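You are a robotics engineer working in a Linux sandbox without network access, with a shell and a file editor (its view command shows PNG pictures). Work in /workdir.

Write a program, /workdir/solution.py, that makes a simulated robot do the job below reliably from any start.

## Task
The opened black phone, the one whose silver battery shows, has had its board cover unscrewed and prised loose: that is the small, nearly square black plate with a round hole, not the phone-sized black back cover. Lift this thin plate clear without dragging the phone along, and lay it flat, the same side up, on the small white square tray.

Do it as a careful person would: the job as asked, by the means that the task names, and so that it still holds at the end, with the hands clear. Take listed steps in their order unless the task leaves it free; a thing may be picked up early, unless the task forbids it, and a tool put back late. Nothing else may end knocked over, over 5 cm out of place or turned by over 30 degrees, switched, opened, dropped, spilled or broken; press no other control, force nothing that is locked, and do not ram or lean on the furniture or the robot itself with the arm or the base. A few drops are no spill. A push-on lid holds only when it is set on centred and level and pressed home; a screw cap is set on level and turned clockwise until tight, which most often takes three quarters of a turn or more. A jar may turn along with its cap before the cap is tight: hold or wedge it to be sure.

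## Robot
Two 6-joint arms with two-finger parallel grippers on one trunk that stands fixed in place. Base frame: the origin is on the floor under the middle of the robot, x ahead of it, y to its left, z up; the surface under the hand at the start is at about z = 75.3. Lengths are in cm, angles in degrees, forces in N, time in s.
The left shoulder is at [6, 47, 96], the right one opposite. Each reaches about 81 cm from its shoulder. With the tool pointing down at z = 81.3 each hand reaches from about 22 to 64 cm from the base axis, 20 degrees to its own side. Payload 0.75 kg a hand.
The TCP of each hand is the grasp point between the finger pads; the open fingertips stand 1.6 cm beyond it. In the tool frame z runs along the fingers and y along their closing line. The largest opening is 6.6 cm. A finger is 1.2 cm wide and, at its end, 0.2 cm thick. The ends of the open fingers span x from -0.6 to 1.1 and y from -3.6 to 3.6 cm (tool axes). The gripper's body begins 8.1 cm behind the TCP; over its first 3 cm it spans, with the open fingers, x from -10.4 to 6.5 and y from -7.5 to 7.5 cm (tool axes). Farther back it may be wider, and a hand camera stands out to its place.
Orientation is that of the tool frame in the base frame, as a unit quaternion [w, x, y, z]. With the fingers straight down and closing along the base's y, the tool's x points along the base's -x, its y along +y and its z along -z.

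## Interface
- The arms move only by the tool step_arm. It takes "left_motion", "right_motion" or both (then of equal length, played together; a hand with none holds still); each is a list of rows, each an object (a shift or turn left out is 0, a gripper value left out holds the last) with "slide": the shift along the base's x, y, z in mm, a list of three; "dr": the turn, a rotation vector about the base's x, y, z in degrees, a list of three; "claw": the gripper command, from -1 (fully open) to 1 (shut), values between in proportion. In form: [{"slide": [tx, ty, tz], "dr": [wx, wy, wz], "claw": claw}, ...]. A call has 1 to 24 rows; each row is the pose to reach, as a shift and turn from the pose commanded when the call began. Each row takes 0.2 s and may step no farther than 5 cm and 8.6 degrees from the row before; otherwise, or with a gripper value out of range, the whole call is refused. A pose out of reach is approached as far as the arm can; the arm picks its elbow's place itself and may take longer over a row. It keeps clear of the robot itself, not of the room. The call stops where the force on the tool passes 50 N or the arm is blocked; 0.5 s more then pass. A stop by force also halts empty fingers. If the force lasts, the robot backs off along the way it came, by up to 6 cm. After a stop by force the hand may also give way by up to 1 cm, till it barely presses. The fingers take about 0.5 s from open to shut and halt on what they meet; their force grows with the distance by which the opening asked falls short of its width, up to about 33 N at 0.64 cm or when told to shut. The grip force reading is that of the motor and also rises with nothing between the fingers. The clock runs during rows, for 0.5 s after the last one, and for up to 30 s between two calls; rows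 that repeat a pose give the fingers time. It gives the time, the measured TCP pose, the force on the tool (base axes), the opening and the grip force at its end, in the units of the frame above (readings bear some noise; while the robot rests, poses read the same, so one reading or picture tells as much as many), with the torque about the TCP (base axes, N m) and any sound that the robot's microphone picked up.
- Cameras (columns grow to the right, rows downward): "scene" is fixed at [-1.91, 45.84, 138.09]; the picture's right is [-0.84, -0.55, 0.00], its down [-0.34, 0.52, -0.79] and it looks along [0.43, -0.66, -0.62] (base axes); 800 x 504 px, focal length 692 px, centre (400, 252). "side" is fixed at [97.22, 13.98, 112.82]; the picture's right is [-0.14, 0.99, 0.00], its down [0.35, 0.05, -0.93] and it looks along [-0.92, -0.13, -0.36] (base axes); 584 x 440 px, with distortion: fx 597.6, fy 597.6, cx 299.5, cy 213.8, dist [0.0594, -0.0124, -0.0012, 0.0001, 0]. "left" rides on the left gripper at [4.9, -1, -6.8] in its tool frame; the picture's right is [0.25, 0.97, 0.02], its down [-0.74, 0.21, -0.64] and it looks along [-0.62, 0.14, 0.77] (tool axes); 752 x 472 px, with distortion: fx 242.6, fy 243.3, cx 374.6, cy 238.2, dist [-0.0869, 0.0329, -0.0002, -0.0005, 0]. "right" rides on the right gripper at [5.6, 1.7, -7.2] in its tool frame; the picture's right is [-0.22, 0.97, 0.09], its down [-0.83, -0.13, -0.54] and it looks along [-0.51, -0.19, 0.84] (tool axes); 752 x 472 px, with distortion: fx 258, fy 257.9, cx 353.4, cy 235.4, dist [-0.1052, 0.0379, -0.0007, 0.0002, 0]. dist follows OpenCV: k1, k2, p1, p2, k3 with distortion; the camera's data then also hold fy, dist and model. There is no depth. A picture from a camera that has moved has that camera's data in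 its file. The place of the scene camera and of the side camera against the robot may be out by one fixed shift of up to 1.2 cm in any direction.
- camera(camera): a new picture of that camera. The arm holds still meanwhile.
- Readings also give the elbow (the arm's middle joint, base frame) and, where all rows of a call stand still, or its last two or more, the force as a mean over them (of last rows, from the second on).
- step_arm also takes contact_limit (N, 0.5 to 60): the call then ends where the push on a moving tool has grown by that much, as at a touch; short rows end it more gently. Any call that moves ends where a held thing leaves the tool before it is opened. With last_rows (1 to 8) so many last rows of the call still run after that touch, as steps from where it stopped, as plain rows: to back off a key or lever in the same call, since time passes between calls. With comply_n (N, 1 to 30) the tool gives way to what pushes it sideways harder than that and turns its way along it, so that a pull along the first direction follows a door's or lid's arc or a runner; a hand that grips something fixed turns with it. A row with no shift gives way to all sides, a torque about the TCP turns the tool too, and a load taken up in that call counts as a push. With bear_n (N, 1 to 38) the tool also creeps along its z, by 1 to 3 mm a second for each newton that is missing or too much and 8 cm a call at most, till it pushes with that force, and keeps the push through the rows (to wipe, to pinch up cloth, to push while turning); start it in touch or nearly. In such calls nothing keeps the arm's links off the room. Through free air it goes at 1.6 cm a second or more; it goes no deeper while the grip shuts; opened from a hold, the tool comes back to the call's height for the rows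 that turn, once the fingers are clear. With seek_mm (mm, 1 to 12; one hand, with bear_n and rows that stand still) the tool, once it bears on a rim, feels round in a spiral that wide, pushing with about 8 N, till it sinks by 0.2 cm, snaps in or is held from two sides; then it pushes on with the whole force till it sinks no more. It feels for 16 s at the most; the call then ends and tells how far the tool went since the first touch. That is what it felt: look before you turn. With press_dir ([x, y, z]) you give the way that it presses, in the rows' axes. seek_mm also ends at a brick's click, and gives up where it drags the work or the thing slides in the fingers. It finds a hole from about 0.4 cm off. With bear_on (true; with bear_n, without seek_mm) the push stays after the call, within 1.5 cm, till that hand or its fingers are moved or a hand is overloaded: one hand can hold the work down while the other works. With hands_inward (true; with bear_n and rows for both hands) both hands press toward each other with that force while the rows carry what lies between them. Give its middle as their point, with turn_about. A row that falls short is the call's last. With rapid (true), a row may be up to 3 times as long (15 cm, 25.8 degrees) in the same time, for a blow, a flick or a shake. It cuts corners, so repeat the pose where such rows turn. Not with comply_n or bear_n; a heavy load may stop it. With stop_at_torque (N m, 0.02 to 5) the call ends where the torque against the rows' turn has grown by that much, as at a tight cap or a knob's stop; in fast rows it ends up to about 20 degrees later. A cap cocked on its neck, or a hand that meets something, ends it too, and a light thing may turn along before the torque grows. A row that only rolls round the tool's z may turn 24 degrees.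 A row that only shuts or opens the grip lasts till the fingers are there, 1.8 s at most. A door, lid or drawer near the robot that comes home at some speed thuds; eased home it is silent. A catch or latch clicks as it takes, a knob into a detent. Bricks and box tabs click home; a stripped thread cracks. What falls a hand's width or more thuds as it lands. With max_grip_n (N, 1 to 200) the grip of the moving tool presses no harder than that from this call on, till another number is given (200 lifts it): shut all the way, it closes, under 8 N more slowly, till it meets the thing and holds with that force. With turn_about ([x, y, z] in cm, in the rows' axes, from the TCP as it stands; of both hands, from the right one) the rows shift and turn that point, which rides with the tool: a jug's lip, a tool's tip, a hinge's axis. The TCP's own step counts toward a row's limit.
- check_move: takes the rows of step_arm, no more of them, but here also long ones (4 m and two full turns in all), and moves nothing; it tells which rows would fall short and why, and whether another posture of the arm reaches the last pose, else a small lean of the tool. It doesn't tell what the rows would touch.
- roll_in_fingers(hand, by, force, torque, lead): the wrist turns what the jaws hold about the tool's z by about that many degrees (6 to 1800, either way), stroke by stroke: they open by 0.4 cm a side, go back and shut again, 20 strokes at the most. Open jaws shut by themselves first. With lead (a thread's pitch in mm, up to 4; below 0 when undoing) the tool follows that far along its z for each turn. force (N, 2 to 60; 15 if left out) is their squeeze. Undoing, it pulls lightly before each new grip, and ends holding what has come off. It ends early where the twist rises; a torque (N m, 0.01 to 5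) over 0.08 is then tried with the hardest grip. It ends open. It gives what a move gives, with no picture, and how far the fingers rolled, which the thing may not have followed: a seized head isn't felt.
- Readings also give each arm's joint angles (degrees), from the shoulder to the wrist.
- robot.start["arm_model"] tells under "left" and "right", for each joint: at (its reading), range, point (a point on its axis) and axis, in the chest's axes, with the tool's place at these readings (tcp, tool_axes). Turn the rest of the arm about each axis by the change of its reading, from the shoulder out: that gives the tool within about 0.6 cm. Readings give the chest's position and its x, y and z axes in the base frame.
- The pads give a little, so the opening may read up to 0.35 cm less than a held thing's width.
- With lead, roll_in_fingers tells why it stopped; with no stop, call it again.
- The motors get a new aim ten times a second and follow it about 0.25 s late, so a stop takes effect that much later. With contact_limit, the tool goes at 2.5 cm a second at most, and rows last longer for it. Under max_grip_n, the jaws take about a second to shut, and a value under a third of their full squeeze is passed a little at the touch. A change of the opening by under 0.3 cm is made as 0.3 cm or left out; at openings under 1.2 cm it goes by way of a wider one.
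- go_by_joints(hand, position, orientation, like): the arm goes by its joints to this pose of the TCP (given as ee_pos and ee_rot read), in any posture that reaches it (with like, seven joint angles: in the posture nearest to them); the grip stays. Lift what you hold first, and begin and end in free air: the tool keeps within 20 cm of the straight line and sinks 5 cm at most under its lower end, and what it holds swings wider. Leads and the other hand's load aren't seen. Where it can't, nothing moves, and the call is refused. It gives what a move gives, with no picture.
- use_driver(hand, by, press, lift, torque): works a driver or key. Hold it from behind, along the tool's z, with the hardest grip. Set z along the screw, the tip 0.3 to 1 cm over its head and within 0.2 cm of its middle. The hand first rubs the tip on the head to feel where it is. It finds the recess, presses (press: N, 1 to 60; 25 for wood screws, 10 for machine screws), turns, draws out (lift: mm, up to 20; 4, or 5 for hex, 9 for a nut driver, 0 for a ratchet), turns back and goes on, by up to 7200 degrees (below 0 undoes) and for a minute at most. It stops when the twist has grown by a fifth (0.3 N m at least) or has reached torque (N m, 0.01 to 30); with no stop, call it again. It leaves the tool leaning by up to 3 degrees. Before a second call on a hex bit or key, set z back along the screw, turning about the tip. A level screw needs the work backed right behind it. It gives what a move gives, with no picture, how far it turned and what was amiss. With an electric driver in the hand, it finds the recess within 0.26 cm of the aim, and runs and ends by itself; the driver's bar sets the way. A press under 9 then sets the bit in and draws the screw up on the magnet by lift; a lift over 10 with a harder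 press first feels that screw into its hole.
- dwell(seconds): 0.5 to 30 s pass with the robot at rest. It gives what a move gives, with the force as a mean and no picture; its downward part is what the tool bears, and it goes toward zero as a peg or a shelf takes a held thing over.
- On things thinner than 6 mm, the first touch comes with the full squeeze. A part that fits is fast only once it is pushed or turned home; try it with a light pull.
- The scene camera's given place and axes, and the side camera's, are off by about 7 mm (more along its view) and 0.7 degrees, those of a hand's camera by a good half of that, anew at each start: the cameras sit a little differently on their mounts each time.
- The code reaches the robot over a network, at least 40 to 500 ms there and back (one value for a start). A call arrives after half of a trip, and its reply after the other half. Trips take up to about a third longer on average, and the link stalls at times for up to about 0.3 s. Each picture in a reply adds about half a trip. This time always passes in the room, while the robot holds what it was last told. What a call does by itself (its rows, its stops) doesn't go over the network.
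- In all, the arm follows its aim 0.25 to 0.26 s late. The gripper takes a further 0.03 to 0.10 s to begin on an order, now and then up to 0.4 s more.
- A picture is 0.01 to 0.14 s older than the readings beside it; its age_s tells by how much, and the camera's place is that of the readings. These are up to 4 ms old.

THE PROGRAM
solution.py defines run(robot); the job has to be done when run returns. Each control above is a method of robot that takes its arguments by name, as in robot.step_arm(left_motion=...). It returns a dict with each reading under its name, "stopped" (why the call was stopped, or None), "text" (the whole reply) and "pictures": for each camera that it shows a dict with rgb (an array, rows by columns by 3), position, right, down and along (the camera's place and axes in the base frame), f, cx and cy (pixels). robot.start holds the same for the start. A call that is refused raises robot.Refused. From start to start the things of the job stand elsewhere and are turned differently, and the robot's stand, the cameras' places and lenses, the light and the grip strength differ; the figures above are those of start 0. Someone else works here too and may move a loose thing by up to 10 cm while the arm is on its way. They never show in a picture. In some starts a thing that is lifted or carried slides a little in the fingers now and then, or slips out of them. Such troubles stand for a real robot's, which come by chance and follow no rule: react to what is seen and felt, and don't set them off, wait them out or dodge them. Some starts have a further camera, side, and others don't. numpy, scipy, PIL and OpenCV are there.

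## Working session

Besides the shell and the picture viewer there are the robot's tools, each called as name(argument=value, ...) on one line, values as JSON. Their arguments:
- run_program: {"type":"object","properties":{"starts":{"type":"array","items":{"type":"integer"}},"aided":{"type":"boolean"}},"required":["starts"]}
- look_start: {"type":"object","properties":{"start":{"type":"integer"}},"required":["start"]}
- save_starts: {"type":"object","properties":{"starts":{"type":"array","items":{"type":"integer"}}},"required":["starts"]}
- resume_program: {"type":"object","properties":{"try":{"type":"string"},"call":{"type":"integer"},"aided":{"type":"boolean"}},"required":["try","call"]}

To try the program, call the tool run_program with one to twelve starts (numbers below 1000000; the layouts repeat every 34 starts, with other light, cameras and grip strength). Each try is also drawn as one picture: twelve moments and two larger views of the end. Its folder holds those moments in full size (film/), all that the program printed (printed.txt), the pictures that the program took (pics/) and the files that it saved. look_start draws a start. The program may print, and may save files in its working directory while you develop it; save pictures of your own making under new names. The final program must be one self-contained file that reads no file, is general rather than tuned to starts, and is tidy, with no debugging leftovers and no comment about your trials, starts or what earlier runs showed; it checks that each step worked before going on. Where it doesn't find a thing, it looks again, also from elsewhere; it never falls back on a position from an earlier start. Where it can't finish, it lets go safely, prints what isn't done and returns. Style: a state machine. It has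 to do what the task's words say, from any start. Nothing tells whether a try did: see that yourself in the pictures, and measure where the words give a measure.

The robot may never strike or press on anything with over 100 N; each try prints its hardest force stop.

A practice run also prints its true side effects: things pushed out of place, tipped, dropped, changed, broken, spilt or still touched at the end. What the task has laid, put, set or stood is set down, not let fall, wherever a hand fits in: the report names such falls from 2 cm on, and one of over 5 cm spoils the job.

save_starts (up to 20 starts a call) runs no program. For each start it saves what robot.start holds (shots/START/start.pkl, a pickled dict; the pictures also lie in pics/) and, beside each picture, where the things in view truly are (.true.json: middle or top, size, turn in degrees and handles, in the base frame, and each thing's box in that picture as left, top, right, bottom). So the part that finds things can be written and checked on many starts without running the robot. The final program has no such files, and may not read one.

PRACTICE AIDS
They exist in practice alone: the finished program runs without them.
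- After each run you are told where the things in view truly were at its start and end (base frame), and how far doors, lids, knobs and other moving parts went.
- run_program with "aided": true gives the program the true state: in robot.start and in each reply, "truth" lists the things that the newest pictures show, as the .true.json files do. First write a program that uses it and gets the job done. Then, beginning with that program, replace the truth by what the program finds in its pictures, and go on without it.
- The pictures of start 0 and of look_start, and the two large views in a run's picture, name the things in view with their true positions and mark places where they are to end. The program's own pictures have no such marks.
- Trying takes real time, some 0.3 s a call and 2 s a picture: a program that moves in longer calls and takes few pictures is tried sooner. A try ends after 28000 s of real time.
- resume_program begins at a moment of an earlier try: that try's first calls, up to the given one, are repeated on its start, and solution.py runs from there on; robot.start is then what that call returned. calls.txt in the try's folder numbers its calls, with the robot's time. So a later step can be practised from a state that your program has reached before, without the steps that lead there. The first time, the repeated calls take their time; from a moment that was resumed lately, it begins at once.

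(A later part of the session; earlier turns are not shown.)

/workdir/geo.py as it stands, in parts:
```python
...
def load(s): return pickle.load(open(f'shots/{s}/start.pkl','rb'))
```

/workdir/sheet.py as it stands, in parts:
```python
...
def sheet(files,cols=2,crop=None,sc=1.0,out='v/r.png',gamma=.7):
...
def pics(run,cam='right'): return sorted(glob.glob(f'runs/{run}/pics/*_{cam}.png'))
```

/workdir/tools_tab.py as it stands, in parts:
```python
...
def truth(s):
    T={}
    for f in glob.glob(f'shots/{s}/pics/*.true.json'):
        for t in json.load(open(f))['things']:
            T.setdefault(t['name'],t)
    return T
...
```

```bash
cd /workdir && cat src/e_plan.py src/f_job.py
```

```text
# ---------------------------------------------------------------- planning

class Grip:
    """A way to pinch the plate: from which end, and with how much lean away from the camera."""

    def __init__(self, end, lean):
        self.end, self.lean = end, lean
        rotation = turn(UP * end) @ np.diag([1.0, -1, -1]) @ turn((0, lean, 0))
        lowest = (np.interp(lean, (-6, 6), TIP_X), 0, TIP_Z)
        self.tool = frame(rotation, -rotation @ lowest - PLATE_THICKNESS * UP)   # in the plate's frame

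    def lookout(self):
        """The tool's pose, in the plate's frame, from which the camera has the plate in plain view."""
        return Grip(self.end, max(self.lean, 25)).tool @ flat(2.5, 0, -10)


def plan_laying(arm, grip, tray, joints, free_x, spare=0.0):
    """The best turn of the plate against the tray, as (cost, turn), or None.

    Lengthwise is best, as the plate then lies between the tray's ridges; but the hand's low
    parts should stay short of free_x, beyond which other things may stand.
    """
    options = []
    for (skew, misfit), end in itertools.product([(0, 0), (90, 1.5), (15, 2), (-15, 2), (45, 5), (-45, 5)], (0, 180)):
        tool = tray @ flat(0, 0, PLATE_THICKNESS, skew + end) @ grip.tool
        there = arm.posture(tool, spare)
        if there is not None:
            corners = apply(tool, HAND)
            low = corners[corners[:, 2] < tray[2, 3] + 9.5]
            overhang = max(low[:, 0].max() - max(free_x, tray[0, 3] + 5), 0)
            twist = abs((there - joints) @ (-1, 0, 0, 0.7, 0, 1))
            options.append((misfit + 0.7 * overhang + (twist / 100) ** 2, skew + end))
    return min(options, default=None)


def plan_taking(arms, plate, tray, free_x, favourite):
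    """The arm and grip that serve both places best, or None."""
    options = []
    for arm, end, spare in itertools.product(arms, (0, 180), (0.0, 0.7)):
        for lean in range(0, 45, 2):
            grip = Grip(end, lean)
            joints = arm.posture(plate @ grip.tool, spare)
            laying = None if joints is None else plan_laying(arm, grip, tray, joints, free_x, spare)
            if laying and arm.posture(plate @ grip.lookout(), 1.2) is not None:
                cost = laying[0] + (lean / 15) ** 2 + 6 * spare + 3 * ((arm, end) != favourite)
                options.append((cost, arm, grip))
                if laying[0] < 3:
                    break
    return min(options, key=lambda option: option[0])[1:] if options else None


# ---------------------------------------------------------------- the job

class GiveUp(Exception):
    """The job can't be finished."""


class LostSight(Exception):
    """The thing that the hand is steering for isn't where it was."""


def apart(one, other):
    return norm((one - other)[:2, 3])


class Job:
    """A state machine: each state is a method that does one step, checks it and returns the next state.

    survey -> approach -> touch -> pinch -> lift -> carry -> set_down -> release -> inspect
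    """

    def __init__(self, robot):
        self.robot = robot
        self.arms = [Arm(robot, name) for name in ("right", "left")]
        self.fixed_cameras = [name for name in ("scene", "side") if name in robot.start["pictures"]]
        self.arm = self.grip = None
        self.plate = self.tray = None     # where they were last seen
        self.seat = None                  # where the plate lay on the phone
        self.held = None                  # the plate in the tool frame, while it is held
        self.on_phone = True
        self.desk = DESK_GUESS
        self.roll = 0.45                  # the finger on the battery is to touch first; misses adjust this
        self.visits = collections.Counter()

    def run(self):
        state = self.survey
        try:
            while state:
                self.visits[state] += 1
                log("==", state.__name__, max(a.reply["clock"] for a in self.arms))  #DBG
                if self.visits[state] > MAX_VISITS:
                    raise GiveUp(f"the step '{state.__name__}' came up too often")
                try:
                    state = state()
                except (Blocked, LostSight) as trouble:
                    log("trouble", repr(trouble))  #DBG
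                    state = self.back_off
            print("Done: the board cover lies flat on the tray.")
        except (GiveUp, self.robot.Refused) as reason:
            self.let_go()
            print(f"Not done: the board cover isn't known to lie on the tray; {reason}.")

    # ------------------------------------------------------------ states

    def survey(self):
        """Find plate and tray from afar."""
        plate = tray = None
        for view in self.wide_views():
            if plate is None:
                plate = spot_plate(view, flat(42, 0, self.desk + 0.5), WORKSPACE, self.on_phone)
            if tray is None:
                tray = find_tray(view, flat(42, 0, self.desk), WORKSPACE)
            log("survey", show(plate), show(tray), find_tray.info)  #DBG
            if plate is not None and tray is not None:
                self.plate, self.tray = plate, flat(*tray[:2, 3], self.desk, yaw_of(tray))
                return self.approach
        raise GiveUp(f"no camera shows the {'board cover' if plate is None else 'tray'}")

    def approach(self):
        """Bring the hand that serves best over the plate, and see the plate from there."""
        self.arm, self.grip = arm, grip = self.choose_grip()
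        for other in self.arms:
            if other is not arm:
                other.park()
        if arm.opening < arm.full_opening - 0.1:
            arm.jaws(arm.full_opening)
        self.travel(self.plate @ grip.lookout())
        seen = find_plate(arm.look_and_calibrate(), self.plate, 18)
        log("seen", show(seen))  #DBG
        if seen is None:
            arm.park()
            return self.survey
        expected, self.plate = self.plate, arm.level_by(seen)
        chosen, better = self.choose_grip()
        if apart(self.plate, expected) > 4 or not arm.calibrated or (chosen, better.end) != (arm, grip.end):
            return self.approach
        self.grip = better
        return self.touch

    def touch(self):
        """Set the fingertips down, level, on either side of the plate."""
        arm, held = self.arm, inv(self.grip.tool)
        if abs(arm.opening - OPEN_TO_TAKE) > 0.2:
            arm.jaws(OPEN_TO_TAKE)
        log("opening", arm.opening)  #DBG

        def locate():
            seen = follow_plate(arm.look(), self.plate)
            if seen is None or apart(seen, self.plate) > 2.5:
                raise LostSight
            self.plate = arm.level_by(seen)
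            return self.plate @ frame(turn((self.roll, 0, 0)), (0, RECESS - arm.opening / 2, 0))

        if (arm.pose @ held - self.plate)[2, 3] > 4:
            self.go_near(self.plate @ self.grip.tool, 3)
        self.hover(held, locate, (0.5, 0.06, 1, 0.25, 3, 1.2))
        miss = self.land(held, locate, 0.6)
        return self.pinch if abs(miss[1]) < 0.11 and abs(miss[3]) < 0.5 else self.back_off

    def pinch(self):
        """Close on the plate's edges. If a finger rides over it instead, roll that finger lower next time."""
        arm = self.arm
        arm.jaws(PINCH)
        seen = follow_plate(arm.look(), self.plate)
        if seen is None:
            raise LostSight
        self.plate, offset = seen, inv(arm.pose @ inv(self.grip.tool)) @ seen
        log("pinch", arm.opening, arm.reply[arm.name + "_grip_force"], offset[:3, 3], turn_vector(offset))  #DBG
        if self.on_phone:
            self.seat, self.desk = seen, seen[2, 3] - SEAT_HEIGHT
        if self.gripping():
            self.held = inv(self.grip.tool)
            return self.lift
        self.roll = np.clip(self.roll - 0.6 * np.sign(offset[1, 3]) * (abs(offset[1, 3]) > 0.1), -1.8, 1.8)
        return self.back_off

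    def lift(self):
        """Lift the plate clear, and see that it came and that the phone stayed."""
        arm = self.arm
        arm.rise(self.desk + CARRY_HEIGHT - self.plate[2, 3])
        view = self.look_past_plate()
        if self.on_phone:
            label = find_label(view, self.seat)
            log("label", show(label), show(self.plate))  #DBG
            if label is not None and self.plate[2, 3] - label[2, 3] < 0.6:
                self.put_down()
                return self.back_off
            self.on_phone = False
        return self.carry

    def carry(self):
        """Take the plate to the tray in short stages, low over the desk."""
        arm = self.arm
        self.look_for_tray()
        for _ in range(40):
            way = self.laying()[1] - arm.joints
            here, there = arm.pose @ self.held, arm.forward(arm.joints + way, self.held)[0]
            stages = max(apart(here, there) / 4, norm(way) / 25)
            log("carry", show(here), arm.opening)  #DBG
            if stages < 0.3:
                return self.set_down
            stage = arm.joints + way / np.ceil(stages)
            ahead = arm.forward(stage, self.held)[0]
            level = flat(*ahead[:2, 3], self.desk + CARRY_HEIGHT, yaw_of(ahead)) @ inv(self.held)
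            joints = arm.inverse(level, stage)
            arm.go(stage if joints is None else joints, 2.0)
            if not self.gripping():
                return self.back_off
        raise GiveUp("the arm doesn't get to the tray")

    def set_down(self):
        """Steer the plate over the middle of the tray and lower it until it rests."""
        arm, laid = self.arm, flat(0, 0, PLATE_THICKNESS, self.laying()[0])

        def locate():
            seen = find_tray(self.look_past_plate(), self.tray, 4)
            log("tray", show(seen), find_tray.info)  #DBG
            if seen is None or apart(seen, self.tray) > 4:
                raise LostSight
            self.tray = flat(*seen[:3, 3], yaw_of(self.tray) + wrap(yaw_of(seen) - yaw_of(self.tray), 90))
            return self.tray @ laid

        self.hover(self.held, locate, (0.25, 0.2, 1, 1.5, 2.5, 2))
        self.land(self.held, locate, 0.3)
        return self.release

    def release(self):
        self.arm.jaws(OPEN_TO_LEAVE)
        self.held = None
        self.arm.rise(2)
        return self.inspect

    def inspect(self):
        """See from above that the plate lies flat on the tray, and take the hand away."""
        arm = self.arm
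        self.travel(flat(0, 0, 5) @ arm.pose, 0)
        view = arm.look()
        plate = follow_plate(view, self.plate)
        if plate is None:
            arm.park()
            return self.survey
        hide_fingers(view, arm.pose, arm.opening)
        hide_plate(view, plate)
        tray, self.plate = find_tray(view, self.tray, 12), plate
        if tray is None:
            arm.park()
            return self.survey
        offset, self.tray = inv(tray) @ plate, tray
        log("final", offset[:3, 3], turn_vector(offset))  #DBG
        if abs(offset[:2, 3]).max() > 1.2 or tilt_of(offset) > 6:
            return self.approach
        arm.rise(8)
        return None

    def back_off(self):
        """After a miss, a slip, a stop or a loss of sight: get clear, and go on from what the hand then holds."""
        arm = self.arm
        if arm is None:
            return self.survey
        if self.held is not None and self.gripping():
            return self.carry
        self.held = None
        arm.jaws(OPEN_TO_TAKE)
        arm.rise(max(self.desk + 4.2 - arm.pose[2, 3], 1))
        seen = find_plate(arm.look(), flat(*arm.pose[:2, 3], self.desk + 0.5), 18)
        log("seen", show(seen))  #DBG
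        if seen is None:
            arm.park()
            return self.survey
        self.plate, offset = seen, inv(arm.pose @ inv(self.grip.tool)) @ seen
        beneath = norm(offset[:2, 3]) < 2.5 and abs(yaw_of(offset)) < 10
        return self.touch if beneath and arm.posture(seen @ self.grip.tool, 1) is not None else self.approach

    # ------------------------------------------------------------ seeing

    def wide_views(self):
        """Ever more views of the desk: as things stand, with the arms folded away, then from the hands."""
        for name in self.fixed_cameras[:1]:
            yield View(take_picture(self.robot, name))
        for arm in self.arms:
            arm.park()
        for name in self.fixed_cameras:
            yield View(take_picture(self.robot, name))
        for arm, inward in zip(self.arms, (1, -1)):
            for bearing in (55, 15, -30):
                arm.swing(np.array([inward * bearing, 15, 70, 0, 80, 0]) - arm.joints, 2.5)
                yield arm.look()
            arm.park()

    def look_past_plate(self):
        """Look, make sure of the plate in the fingers, and give the view with both blanked out."""
        arm = self.arm
        view = arm.look()
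        seen = follow_plate(view, arm.pose @ self.held)
        if seen is None or not self.gripping():
            raise LostSight
        offset = inv(arm.pose @ self.held) @ seen
        if norm(offset[:3, 3]) > 0.1 or tilt_of(offset) > 2: log("in hand", offset[:3, 3], turn_vector(offset))  #DBG
        self.held[:] = self.held @ flat(*offset[:2, 3], 0, yaw_of(offset))
        self.plate = seen
        hide_fingers(view, arm.pose, arm.opening)
        hide_plate(view, seen)
        return view

    def look_for_tray(self):
        """With the plate in hand, see where the tray stands now."""
        for name in [None] + self.fixed_cameras:
            view = View(take_picture(self.robot, name)) if name else self.look_past_plate()
            seen = find_tray(view, flat(*self.tray[:2, 3], self.desk + 0.2, yaw_of(self.tray)), 12)
            log("tray by", name, show(seen), find_tray.info)  #DBG
            if seen is not None:
                self.tray = flat(*seen[:2, 3], self.desk + 0.2, yaw_of(seen))
                return

    def gripping(self):
        return PINCH + 0.25 < self.arm.opening < PLATE_SIZE[1] + 0.2

    # ------------------------------------------------------------ moving

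    def free_x(self):
        return (self.plate if self.on_phone else self.seat)[0, 3] + 8

    def choose_grip(self):
        choice = plan_taking(self.arms, self.plate, self.tray, self.free_x(), self.grip and (self.arm, self.grip.end))
        if choice is None:
            raise GiveUp("neither arm reaches both the board cover and the tray")
        log("grip", choice[0].name, choice[1].end, choice[1].lean)  #DBG
        return choice

    def laying(self):
        """The plate's turn against the tray, and the joint angles that hold it so at carrying height."""
        arm = self.arm
        for spare in (0, 0.7, 1):
            plan = plan_laying(arm, self.grip, self.tray, arm.joints, self.free_x(), spare)
            joints = plan and arm.posture(self.tray @ flat(0, 0, CARRY_HEIGHT, plan[1]) @ inv(self.held), 1.3)
            if joints is not None:
                return plan[1], joints
        raise GiveUp("the tray is out of reach")

    def travel(self, pose, arch=4):
        """Go to a pose in free air, coming down on it from `arch` degrees of the shoulder higher."""
        joints = self.arm.posture(pose, 1.3)
        if joints is not None:
            self.arm.go(joints - arch * SHOULDER)
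            self.arm.go(joints)

    def go_near(self, pose, height):
        """Take up the joint angles of this pose, but for the shoulder, which stays this much higher."""
        joints = self.arm.posture(pose, 1.3)
        if joints is None:
            raise LostSight
        self.arm.go(joints - SHOULDER * height / self.arm.lever())

    def put_down(self):
        """Lower what the hand holds until it rests where it is, and open the fingers."""
        arm, stalls = self.arm, 0
        if arm.rising:
            arm.rise(-0.7)
        for _ in range(30):
            height = arm.pose[2, 3]
            arm.sink(0.4)
            stalls = stalls + 1 if height - arm.pose[2, 3] < 0.1 else 0
            if stalls == 2:
                break
        arm.jaws(max(OPEN_TO_LEAVE, arm.opening + 0.4))
        self.held = None

    def let_go(self):
        """Leave everything lying and take the hand away."""
        try:
            if self.held is not None:
                self.put_down()
            if self.arm:
                self.arm.rise(10)
        except (Blocked, self.robot.Refused) as trouble:
            print(f"The hand couldn't be taken away: {trouble}")

    def hover(self, held, locate, tolerance):
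        """Steer by the camera until a frame on the tool is just over its target and would land within tolerance."""
        arm = self.arm
        for attempt in range(24):
            if arm.rising:
                arm.rise(-0.7)
            gap, miss, change = arm.correction(held, locate())
            log("hover", gap, miss[[0, 1, 3, 4, 5]], change)  #DBG
            if gap < HOVER + 0.4 and np.all(abs(miss) < np.array(tolerance) * max(1, attempt / 10)):
                return
            room = change[1] * arm.lever()
            if room < 0.15:
                arm.rise(HOVER + 1 - room)
            else:
                change[1] = 0.8 * max(room - HOVER, 0) / arm.lever()
                arm.swing(change, 1.0)
        raise Blocked("the hand doesn't settle")

    def land(self, held, locate, press):
        """Come down by the shoulder until the camera shows the hand at rest, with this much more commanded."""
        arm, gap, pressed = self.arm, None, 0
        for _ in range(20):
            step = 0.35
            arm.sink(step)
            before, (gap, miss, _) = gap, arm.correction(held, locate())
            log("land", gap, miss[[0, 1, 3, 4, 5]], arm.reply[arm.name + "_contact_force"][2])  #DBG
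            pressed = pressed + step if before is not None and before - gap < 0.08 and gap < 0.3 else 0
            if pressed >= press:
                return miss
        raise Blocked("the hand doesn't come down")


def run(robot):
    Job(robot).run()
```

```bash
cd /workdir && cat lg.py ed.py sheet.py off.py && ls runs | tail -8 && python3 lg.py 010 | head -c 9000
```

```text
import sys,glob,re
for d in sorted(glob.glob(f'/workdir/runs/{sys.argv[1]}*')):
    L=open(d+'/log.txt').read().strip().split('\n');print('#',d.split('/')[-1]);n=0
    for i,l in enumerate(L):
        k=l.split()[0];nx=[x.split()[0] for x in L[i+1:i+4] if not x.startswith(('tray [','in hand'))][:1]
        if l.startswith('tray [') or (k=='==' and len(sys.argv)<3 and 'back' not in l) or (k=='in' and L[i-1].split()[0] in('hover','land')): continue
        n+=1
        if k in('hover','land','carry') and nx==[k]: continue
        print((f'{n}x ' if n>1 else '')+l);n=0
    print(open(d+'/printed.txt').read()[-300:])
def sub(f,a,b):
    f='/workdir/src/'+f+'.py';s=open(f).read();assert s.count(a)==1,(s.count(a),a);open(f,'w').write(s.replace(a,b))
def between(f,a,b,new):
    f='/workdir/src/'+f+'.py';s=open(f).read();i=s.index(a);j=s.index(b,i+1);open(f,'w').write(s[:i]+new+s[j:])
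import cv2,numpy as np,sys,glob
def sheet(files,cols=2,crop=None,sc=1.0,out='v/r.png',gamma=.7):
    ims=[]
    for f in files:
        im=cv2.resize(cv2.imread(f),(752,472))
        if crop: im=im[crop[1]:crop[3],crop[0]:crop[2]]
        im=cv2.resize(im,None,fx=sc,fy=sc,interpolation=cv2.INTER_CUBIC if sc>1 else cv2.INTER_AREA);im=((im/255)**gamma*255).astype(np.uint8)
        cv2.putText(im,f.split('/')[1]+' '+f.split('/')[-1][:-4],(4,14),0,.45,(0,255,255),1);ims.append(im)
    while len(ims)%cols: ims.append(0*ims[0])
    cv2.imwrite(out,np.vstack([np.hstack(ims[i:i+cols]) for i in range(0,len(ims),cols)]))
def pics(run,cam='right'): return sorted(glob.glob(f'runs/{run}/pics/*_{cam}.png'))
import json,numpy as np,cv2,glob
from PIL import Image
def loadpic(f):
    p=json.load(open(f[:-4]+'.json'));p['rgb']=np.array(Image.open(f).convert('RGB'));return p
006_start17
006_start7
007_start0
008_start8
009_start3
010_start15
010_start17
010_start3
# 010_start15
survey [35.1 3.9 75.8 90. 0.] [36.8 -18. 75.7 111. 0.1] 1.02
grip right 0 0
fingers [-0.14 0.14 -0.45 -0.23 0.02 -0.16] [1. 1.]
seen [34.9 4.4 77.1 88. 3.3]
grip right 0 0
opening 5.78
3x hover 0.82 [0.05 -0.01 -0. -0.09 0.11] [-0.01 0.84 -0.06 0.06 -0.06 -0.14]
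5x land -0.06 [-0.03 0.02 0.3 0.1 -0.3] 7.90
pinch 5.21 9.40 [-0.01 0.03 0.07] [-0.13 0.13 -0.03]
label None [34.9 4.6 78.4 89. 1.4]
tray by None [36.1 -17.3 76. 112. 0.7] 1.19
8x carry [36.1 -17.2 78.6 113. 0.3] 5.21
tray None 0
trouble LostSight()
== back_off 78.50
tray by None None 0
tray by scene None 0.00
tray by side [37.2 -18.5 75.6 112. 0.5] 0.83
2x carry [36.8 -18.6 78. 112. 0.6] 5.21
4x hover 0.68 [-0.14 0.08 0.06 0.16 -0.07] [-0.06 0.8 0.22 -0.19 0. 0.13]
3x land 0.11 [-0.16 0.14 0.14 0.15 -0.22] 9.70
final [0.08 -0.13 0.17] [0.51 1.4 -0.28]
Done: the board cover lies flat on the tray.

# 010_start17
survey [32.8 12.8 75.8 95. 0.] [40.3 -16.5 76.7 11. 0.6] 1.14
grip right 0 22
fingers [-0.21 0.36 -0.01 -0.32 -0.16 0.03] [1. 1.]
seen [33.9 14.8 77.1 90. 2.7]
grip right 0 26
opening 5.71
6x hover 0.54 [0.08 -0. 0. 0.08 -0.16] [0.04 0.58 -0.23 -0.08 0.01 0.25]
4x land -0.07 [-0.01 -0.02 0.14 0.37 -0.13] 5.20
pinch 5.20 8.40 [0.01 0.02 0.07] [-0.24 0.34 -0.27]
label [39.5 14.1 76.9 91. 0.5] [34. 15.2 79.1 90. 1.8]
tray by None None 0
tray by scene [40.3 -16.5 76.7 11. 0.6] 1.18
5x carry [40.7 2.3 78.9 97. 0.3] 5.20
trouble Blocked('stopped in row 7 (right hand): the held thing left the tool; the commanded pose is now the measured one')
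== back_off 79.80
seen [41.2 0.5 76.1 98. 1.4]
opening 5.75
6x hover 0.53 [0.01 -0.05 0.23 0.14 0.05] [-0.08 0.71 -0.42 -0.03 0.45 0.09]
4x land -0.02 [-0.14 0.12 0.27 0.02 -0.39] 7.80
== back_off 108.80
seen [41.3 0.6 76.1 98. 0.1]
opening 5.75
2x hover 0.90 [0.03 -0.03 -0.15 -0.21 -0.03] [0. 0.84 0.13 0.17 -0.28 -0.19]
5x land -0.02 [0.04 -0. -0.36 -0.07 0.05] 11.40
pinch 5.20 8.40 [0.05 0.03 0.04] [-0.33 0.27 -0.1]
tray by None [39.2 -15.7 76. 10. 0.1] 1.09
2x carry [42.2 -1.6 79.4 99. 1.] 5.20
trouble Blocked('stopped in row 6 (right hand): the held thing left the tool; the commanded pose is now the measured one')
== back_off 157.20
seen [42.2 -2. 76. 97. 0.2]
grip right 0 0
fingers [-0.21 0.36 -0.01 -0.3 -0.19 0.06] [1. 1.]
seen [42.1 -1.9 76.2 97. 1.1]
grip right 0 0
opening 5.75
4x hover 0.67 [-0.09 -0.01 0.08 0.31 0.14] [-0.03 0.73 -0.13 -0.12 0.29 -0.13]
4x land -0.06 [-0.09 0.09 0.11 0.21 -0.16] 6.00
pinch 5.20 8.20 [-0.07 0.02 0.08] [-0.07 0.02 -0.16]
in hand [-0.06 0.02 0.09] [0.08 -0. -0.32]
tray by None [39.2 -15.6 76. 10. 0.3] 1.16
6x carry [39.3 -15.6 79.1 -170. 0.9] 5.20
tray None 0
trouble LostSight()
== back_off 232.00
tray by None None 0
tray by scene None 0.00
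tray by side [38.5 -14.5 76.5 11. 0.2] 1.14
2x carry [38.2 -14.8 78.4 -169. 0.8] 5.20
tray None 0
trouble LostSight()
== back_off 237.80
tray by None None 0
tray by scene [40.3 -16.5 76.7 11. 0.8] 0.96
2x carry [40.1 -16.4 78.7 -169. 0.6] 5.20
tray None 0
trouble LostSight()
== back_off 242.30
tray by None None 0
tray by scene None 0.00
tray by side [38.7 -14.7 76.3 11. 0.3] 1.10
2x carry [39. -14.9 78.7 -169. 0.3] 5.20
3x hover 0.74 [0.13 0.08 0.17 -0.31 -0.12] [-0.01 0.9 0.06 0.02 0.32 0.11]
3x land 0.17 [0.11 0.03 0.13 -0.3 -0.23] 10.70
final [0.19 0.07 0.47] [0.85 0.91 -179.72]
Done: the board cover lies flat on the tray.

# 010_start3
survey [39.5 9.2 75.8 85. 0.] [36. -12.9 77.3 113. 0.3] 1.12
grip right 0 22
fingers [-1. -0.21 0.45 0.29 -0.03 -0.07] [1. 1.]
seen [41.4 9.4 76.7 84. 1.]
grip right 0 24
opening 5.73
3x hover 0.68 [-0.14 -0.05 -0.09 0.65 -0.07] [-0. 0.59 -0.14 -0.5 0.49 0.34]
4x land -0.05 [-0.19 0.02 -0.22 0.95 0.05] 7.10
pinch 5.23 8.10 [-0.18 0.02 0.06] [-0.36 0.58 -0.44]
in hand [-0.18 0.02 0.05] [-0.15 0.64 -0.46]
label [47.4 8.2 76.3 85. 0.] [42. 9.6 78.4 84. 1.1]
tray by None None 0
tray by scene [35.9 -12.9 77.2 113. 0.2] 1.17
7x carry [38.5 -8.1 78.7 109. 0.5] 5.23
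trouble Blocked('stopped in row 6 (right hand): the held thing left the tool; the commanded pose is now the measured one')
== back_off 72.60
seen [37.2 -10.6 76.3 111. 0.5]
opening 5.77
13x hover 0.39 [0.12 0.06 0.2 -0.09 0.04] [0.1 0.54 -0.1 0.1 0.19 0.08]
5x land -0.30 [0.16 0.14 -0. 0.1 0.45] 15.00
== back_off 117.40
seen [37.2 -10.5 76.2 112. 0.4]
opening 5.77
3x hover 0.64 [-0.03 0.03 0.23 0.31 -0.15] [0.05 0.78 -0.1 -0.42 0.19 0.61]
5x land -0.29 [-0.05 -0.08 -0.16 -0. -0.08] 12.70
pinch 5.23 8.20 [0.01 0.02 0.29] [-0.68 0.32 -0.63]
in hand [0.01 0.02 0.29] [-0.65 -0.19 -0.64]
in hand [0. -0. 0.29] [-0.6 -0.17 -0.01]
tray by None [36.2 -12.9 75.8 113. 0.2] 1.06
2x carry [36.4 -12.5 79. 113. 1.] 5.23
in hand [-0.01 -0. 0.21] [-0.82 2.13 0.]
tray None 0
trouble LostSight()
== back_off 166.20
in hand [0. 0. 0.21] [-0.91 2.19 0.02]
tray by None None 0
tray by scene None 0.00
tray by side [35.6 -12.2 76. 113. 0.1] 0.91
carry [36.1 -12.7 78.5 113. 0.5] 5.23
in hand [0. -0. 0.21] [-0.9 2.19 0.01]
tray None 0
trouble LostSight()
== back_off 166.20
in hand [-0. 0. 0.21] [-0.92 2.15 0.03]
tray by None None 0
tray by scene None 0.00
tray by side [35.6 -12.2 76. 112. 0.] 0.92
carry [36.1 -12.7 78.5 113. 0.5] 5.23
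in hand [0. -0. 0.21] [-0.89 2.16 0.01]
tray None 0
trouble LostSight()
== back_off 166.20
in hand [0. -0. 0.21] [-0.9 2.18 0.02]
tray by None None 0
tray by scene None 0.00
tray by side [35.5 -12.2 76. 112. 0.1] 0.91
carry [36.1 -12.7 78.5 113. 0.5] 5.23
in hand [-0. 0. 0.21] [-0.84 2.18 -0.01]
tray None 0
trouble LostSight()
== back_off 166.20
in hand [0. -0. 0.21] [-0.88 2.17 0.03]
tray by None None 0
tray by scene None 0.00
tray by side [35.6 -12.2 76. 112. 0.1] 0.91
carry [36.1 -12.7 78.5 113. 0.5] 5.23
in hand [0. 0. 0.21] [-0.92 2.21 0.03]
tray None 0
trouble LostSight()
== back_off 166.20
in hand [-0. -0. 0.21] [-0.91 2.16 0.02]
tray by None None 0
tray by scene None 0.00
tray by side [35.5 -12.2 76. 113. 0.1] 0.91
carry [36.1 -12.7 78.5 113. 0.5] 5.23
in hand [-0. -0. 0.21] [-0.93 2.16 0.01]
tray None 0
trouble LostSight()
== back_off 166.20
in hand [0. 0. 0.21] [-0.95 2.19 0.02]
tray by None None 0
tray by scene None 0.00
tray by side [35.5 -12.2 76. 113. 0.1] 0.91
carry [36.1 -12.7 78.5 113. 0.5] 5.23
in hand [-0. 0. 0.2] [-0.88 2.22 0.02]
tray None 0
trouble LostSight()
== back_off 166.20
in hand [-0. -0. 0.2] [-0.9 2.18 0.01]
tray by None None 0
tray by scene None 0.00
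tray by side [35.5 -12.2 76. 112. 0.1] 0.91
carry [36.1 -12.7 78.5 113. 0.5] 5.23
in hand [-0. 0. 0.2] [-0.88 2.17 0.02]
tray None 0
trouble LostSight()
== back_off 166.20
in hand [0. 0. 0.21] [-0.93 2.23 0.03]
tray by None None 0
tray by scene None 0.00
tray by side [35.5 -12.2 76. 112. 0.1] 0.91
carry [36.1 -12.7 78.5 113. 0.5] 5.23
in hand [-0. -0. 0.2] [-0.85 2.18 0.]
tray None 0
trouble LostSight()
== back_off 166.20
in hand [0. 0. 0.2] [-0.86 2.2 0.01]
tray by None None 0
tray by scene None 0.00
tray by side [35.6 -12.2 76. 112. 0.1] 0.91
carry [36.1 -12.7 78.5 113. 0.5] 5.23
in hand [0. -0. 0.21] [-0.83 2.19 0.01]
tray None 0
trouble LostSight()
== back_off 166.20
in hand [0. 0. 0.21] [-0.93 2.19 0.04]
tray by None None 0
tray by scene None 0.00
tray by side [35.6 -12.2 76. 112. 0.1] 0.91
carry [36.1 -12.7 78.5 113. 0.5] 5.23
in hand [-0. -0. 0.21] [-0.87 2.21 0.]
tray None 0
trouble LostSight()
== back_off 166.20
in hand [0. 0. 0.21] [-0.9 2.2 0.03]
tray by None None 0
tray by scene None 0.00
tray by side [35.6 -12.2 76. 112. 0.1] 0.91
carry [36.1 -12.7 78.5 113. 0.5] 5.23
in hand [-0. -0. 0.21] [-0.94 2.22 0.03]
tray None 0
trouble LostSight()
== back_off 166.20
in hand [0. 0. 0.21] [-0.93 2.21 0.02]
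tray by None None 0
tray by scene None 0.00
tray by side [35.5 -12.2 76. 112. 0.1] 0.91
carry [36.1 -12.7 78.5 113. 0.5] 5.23
in hand [-0. -0. 0.2] [-0.87 2.17 0.01]
tray None 0
trouble LostSight()
== back_off 166.20
in hand [0. -0. 0.21] [-0.93 2.13 0.01]
tray by None None 0
tray by scene None 0.00
tray by side [35.5 -12.2 76. 112. 0.1] 0.91
carry [36.1 -12.7 78.5 113. 0.5] 5.23
in hand [0. -0. 0.21] [-0.96 2.18 0.03]
tray None 0
trouble LostSight()
== back_off 166.20
in hand [-0. 0. 0.21] [-0.9 2.19 0.01]
tray by None None 0
tray by scene None 0.00
tray by side [35.5 -12.2 76. 112. 0.1] 0.91
carry [36.1 -12.7 78.5 113. 0.5] 5.23
in hand [-0. -0. 0.2] [-0.87 2.19 0.01]
tray None 0
trouble LostSight()
== back_off 166.20
in hand [-0. 0. 0.2] [-0.89 2.15 0.02]
tray by None None 0
tray by scene None 0.00
tray by side [35.6 -12.2 76. 112. 0.1] 0.91
carry [36.1 -12.7 78.5 113. 0.5] 5.23
in hand [0. -0. 0.2] [-0.83 2.17 0.]
tray None 0
trouble LostSight()
== back_off 166.20
in hand [0. 0. 0.2] [-0.89 2.14 0.03]
tray by None None 0
tray by scene None 0.00
tray by side [35.6 -12.2 76. 112. 0.1] 0.91
carry [36.1 -12.7 78.5 113. 0.5] 5.23
in hand [0. -0. 0.2] [-0.83 2.14 0.01]
tray None 0
trouble LostSight()
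== back_off 166.20
in hand [-0. -0. 0.2] [-0.84 2.14 0.01]
tray by None None 0
tray by scene None 0.00
tray by side [35.6 -12.2 76. 112. 0.1] 0.91
carry [36.1 -12.7 78.5 11
```

```bash
cd /workdir && ls runs/010_start17 runs/010_start17/pics | head -20; python3 -c "
from sheet import *
p=pics('010_start15');print(len(p));sheet([p[i] for i in (1,8,10,11,12,13,17,-1)],cols=2,sc=0.9)"
```

```text
runs/010_start17:
calls.txt
film
film.png
log.txt
pics
printed.txt
solution.py

runs/010_start17/pics:
000_left.json
000_left.png
000_right.json
000_right.png
000_scene.json
000_scene.png
000_side.json
000_side.png
001_scene.json
001_scene.png
23
```

View /workdir/v/r.png

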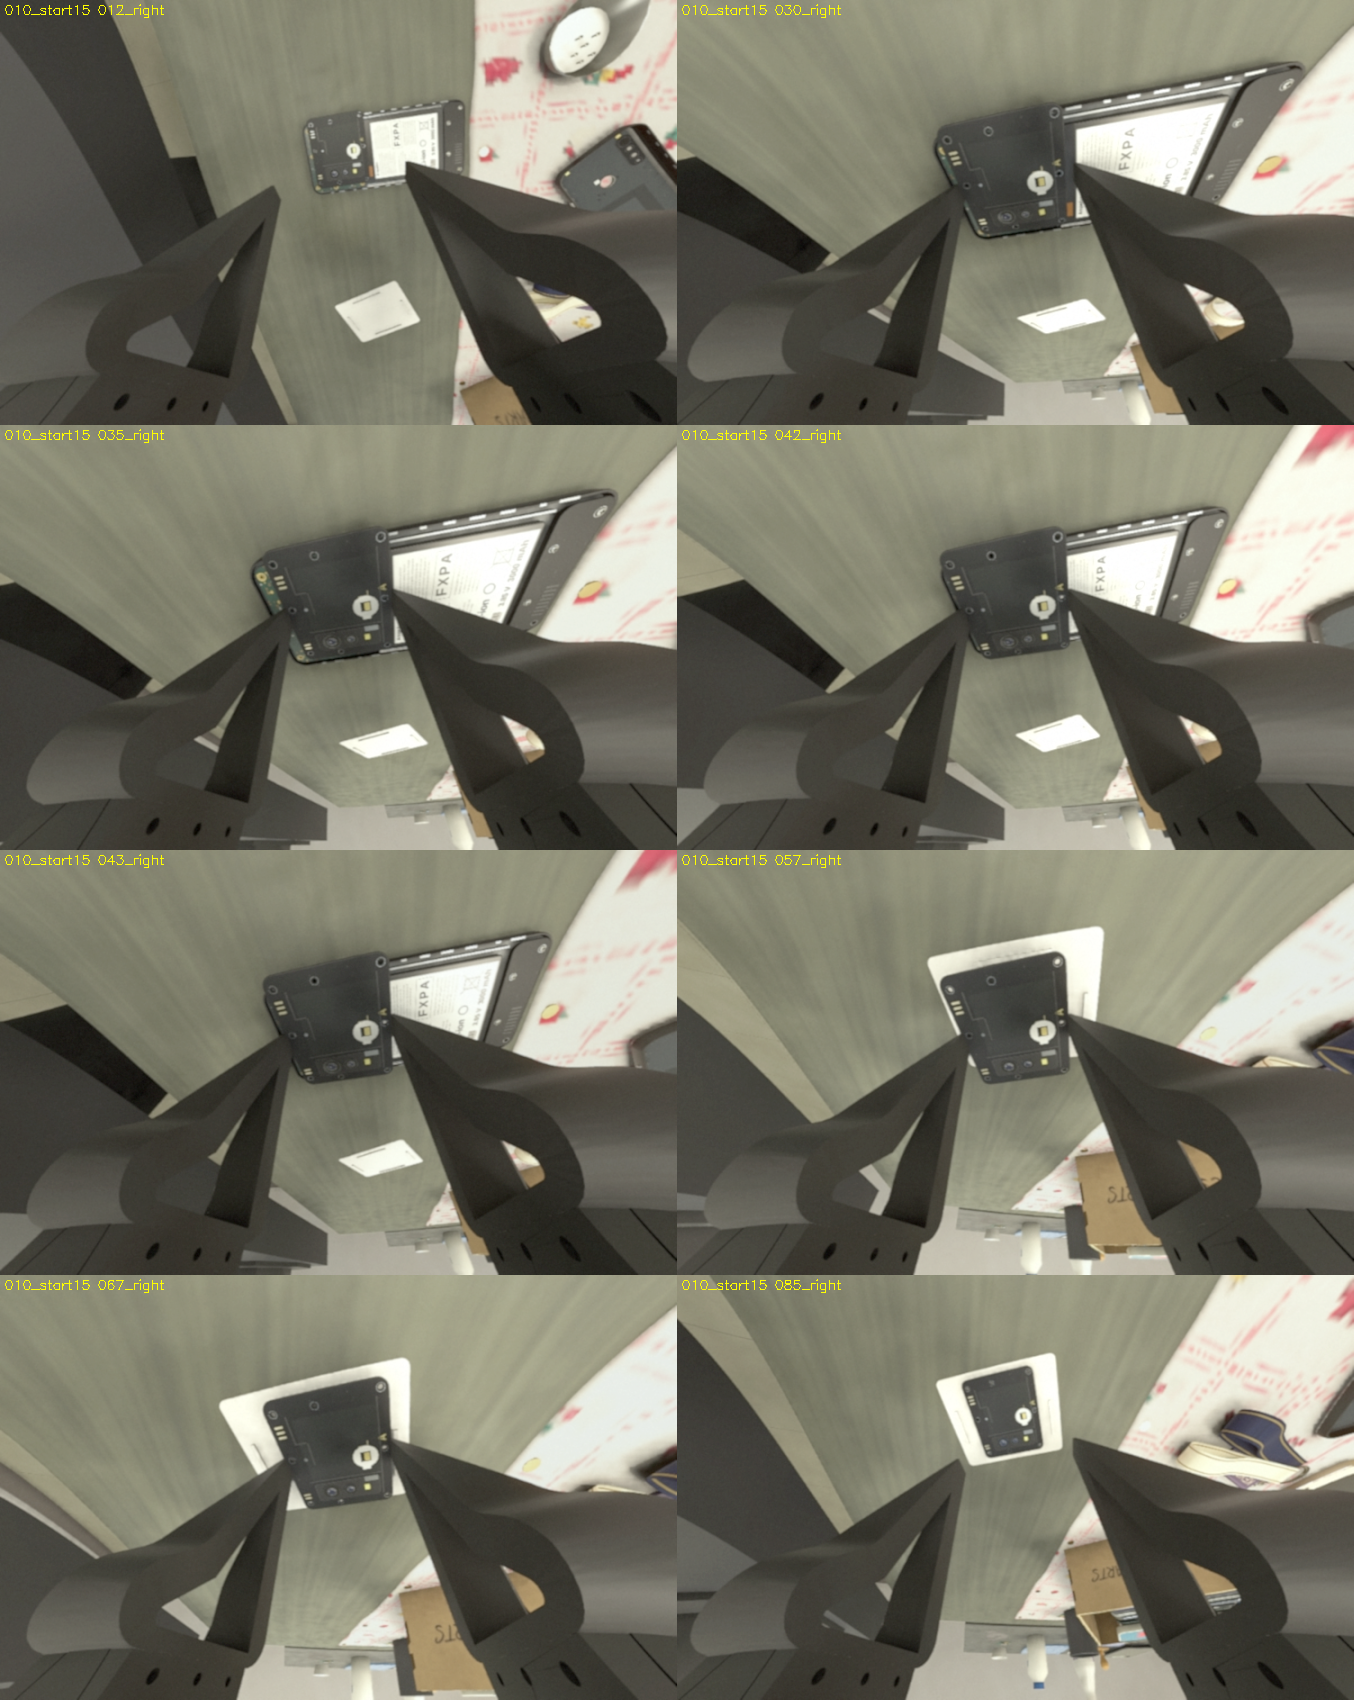

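```bash
cd /workdir && cat tools_tab.py | head -30; cat geo.py | head -30; python3 -c "
import json,glob
f=glob.glob('shots/0/pics/*scene.true.json')[0]
t=json.load(open(f));print(str(t)[:1500])"
```

```text
import json,glob,pickle,os,numpy as np
def truth(s):
    T={}
    for f in glob.glob(f'shots/{s}/pics/*.true.json'):
        for t in json.load(open(f))['things']:
            T.setdefault(t['name'],t)
    return T
if __name__=='__main__':
  for s in sorted(int(x) for x in os.listdir('shots')):
    T=truth(s); d=pickle.load(open(f'shots/{s}/start.pkl','rb'))
    o=f'{s:3d} '
    for n in ['board cover','open phone','battery tray']:
        t=T.get(n)
        o+= f"{t['centre']} {t['size']} y{t['yaw']:.0f} t{t['tilt']} {t['foot_top_z']} | " if t else 'None | '
    print(o, 'side' in d['pictures'])
import numpy as np, cv2, pickle
from tools_tab import truth
def project(p,X):
    X=np.asarray(X,float)
    R=np.array([p['right'],p['down'],p['along']]); c=(X-np.array(p['position']))@R.T
    x=c[...,0]/c[...,2]; y=c[...,1]/c[...,2]
    if 'dist' in p:
        k1,k2,p1,p2,k3=p['dist']; r2=x*x+y*y; g=1+k1*r2+k2*r2**2+k3*r2**3
        x,y=x*g+2*p1*x*y+p2*(r2+2*x*x), y*g+p1*(r2+2*y*y)+2*p2*x*y
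    return np.stack([p['f']*x+p['cx'],p.get('fy',p['f'])*y+p['cy']],-1)
def rect(p,c,yaw,w,h,res):
    a=np.radians(yaw); ex=np.array([np.cos(a),np.sin(a),0]); ey=np.array([-np.sin(a),np.cos(a),0])
    u=(np.arange(int(w*res))+.5)/res-w/2; v=h/2-(np.arange(int(h*res))+.5)/res
    X=np.array(c)+u[None,:,None]*ex+v[:,None,None]*ey
    m=project(p,X).astype(np.float32)-0.5
    return cv2.remap(p['rgb'],m[...,0],m[...,1],cv2.INTER_CUBIC)
def load(s): return pickle.load(open(f'shots/{s}/start.pkl','rb'))
{'time_s': 0.0, 'things': [{'name': 'board cover', 'centre': [38.5, 6.4, 76.1], 'size': [6.7, 5.3, 0.2], 'yaw': 88.0, 'tilt': 1, 'foot_top_z': [75.9, 76.2], 'box': [268, 341, 337, 395]}, {'name': 'battery tray', 'centre': [42.5, -6.8, 75.4], 'size': [7.8, 8.9, 0.3], 'yaw': 11.0, 'tilt': 0, 'foot_top_z': [75.3, 75.6], 'box': [302, 270, 381, 325]}, {'name': 'open phone', 'centre': [42.8, 5.7, 75.6], 'size': [7.2, 15.2, 0.7], 'yaw': 88.0, 'tilt': 0, 'foot_top_z': [75.3, 75.9], 'box': [217, 311, 344, 398]}, {'name': 'phone battery', 'centre': [44.0, 5.7, 75.9], 'size': [5.8, 7.8, 0.4], 'yaw': 88.0, 'tilt': 0, 'foot_top_z': [75.7, 76.0], 'box': [233, 320, 306, 371]}, {'name': 'speaker cover', 'centre': [49.3, 5.4, 75.9], 'size': [6.5, 1.8, 0.1], 'yaw': 88.0, 'tilt': 0, 'foot_top_z': [75.9, 76.0], 'box': [218, 312, 263, 347]}, {'name': 'wrist strap', 'centre': [63.1, -15.9, 76.2], 'corners': [[56.1, -16.5, 76.8], [70.3, -17.5, 76.1], [70.4, -15.5, 76.1], [56.2, -14.5, 76.8]], 'top_z': 77.9, 'own_corners': [[70.3, -17.5, 76.1], [70.4, -15.5, 76.1], [70.4, -15.5, 75.9], [70.3, -17.5, 75.9]], 'lies_open': 0.54, 'box': [233, 193, 308, 231]}, {'name': 'wrist strap', 'centre': [64.3, -13.8, 76.0], 'corners': [[57.9, -13.1, 76.7], [70.4, -16.8, 75.5], [71.1, -14.7, 75.6], [58.3, -10.9, 76.8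]], 'top_z': 78.1, 'own_corners': [[70.4, -16.8, 75.6], [71.1, -14.7, 75.6], [71.0, -14.7, 75.5], [70.4, -16.8, 75.5]], 'lies_open': 0.61, 'box': [227, 201, 283, 237]}, {'name': 'key tag', 'centre': [65
```

```bash
cd /workdir && python3 -c "
from tools_tab import *
import collections
c=collections.Counter();c2=collections.Counter()
for s in range(40):
    T=truth(s);c[tuple(T['battery tray']['size'])]+=1;c2[tuple(T['board cover']['size'])]+=1
    if s<34: print(s,T['board cover']['centre'][:2],int(T['board cover']['yaw']),T['battery tray']['centre'][:2],int(T['battery tray']['yaw']),end=' | ' if s%2==0 else '\n')
print(c,c2)"
```

```text
0 [38.5, 6.4] 88 [42.5, -6.8] 11 | 1 [30.3, 14.5] 97 [30.2, -4.0] -21
2 [37.1, 6.9] 91 [34.0, -13.6] -9 | 3 [41.3, 9.3] 84 [36.1, -12.7] 113
4 [30.7, 10.2] 96 [34.4, -11.1] 132 | 5 [35.5, 9.3] 92 [43.3, -12.6] -37
6 [28.9, 14.5] 93 [34.8, -2.3] 168 | 7 [33.7, 16.8] 96 [46.3, -16.2] 159
8 [36.5, 11.9] 95 [30.6, -10.7] -68 | 9 [30.0, 14.2] 93 [28.5, 1.0] 4
10 [29.1, 12.6] 89 [30.1, -10.2] -14 | 11 [31.2, 2.8] 88 [37.1, -29.0] -98
12 [31.9, 12.8] 89 [29.9, -10.7] 123 | 13 [32.2, 6.5] 91 [40.2, -19.4] 142
14 [43.5, 3.4] 85 [41.3, -8.2] -136 | 15 [34.9, 3.6] 89 [36.3, -17.9] -69
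16 [58.8, -53.6] 38 [32.6, -76.5] -96 | 17 [34.0, 14.0] 91 [39.5, -16.2] -169
18 [33.8, 14.5] 94 [30.0, -9.9] 1 | 19 [34.7, 10.6] 92 [29.9, -4.0] 72
20 [31.5, 12.2] 89 [24.1, -16.1] 39 | 21 [42.4, 9.7] 84 [46.6, -16.8] -40
22 [31.2, 9.9] 85 [37.4, -1.1] 178 | 23 [30.1, 2.0] 83 [30.6, -31.0] -49
24 [35.2, 6.7] 85 [41.7, -10.1] 105 | 25 [44.9, 6.8] 86 [35.6, -5.7] 124
26 [30.8, 8.0] 95 [25.1, -12.2] 137 | 27 [29.5, 7.1] 91 [35.5, -26.4] 94
28 [29.5, 8.7] 90 [25.1, -10.4] -72 | 29 [33.1, 5.6] 87 [24.4, -9.5] -100
30 [37.6, 5.4] 89 [29.3, -7.2] 147 | 31 [46.9, 8.3] 86 [44.4, -12.5] 45
32 [33.3, 4.0] 89 [29.8, -8.3] -2 | 33 [41.7, 9.0] 86 [32.8, -9.6] -143
Counter({(7.8, 8.9, 0.3): 40}) Counter({(6.7, 5.3, 0.2): 40})
```

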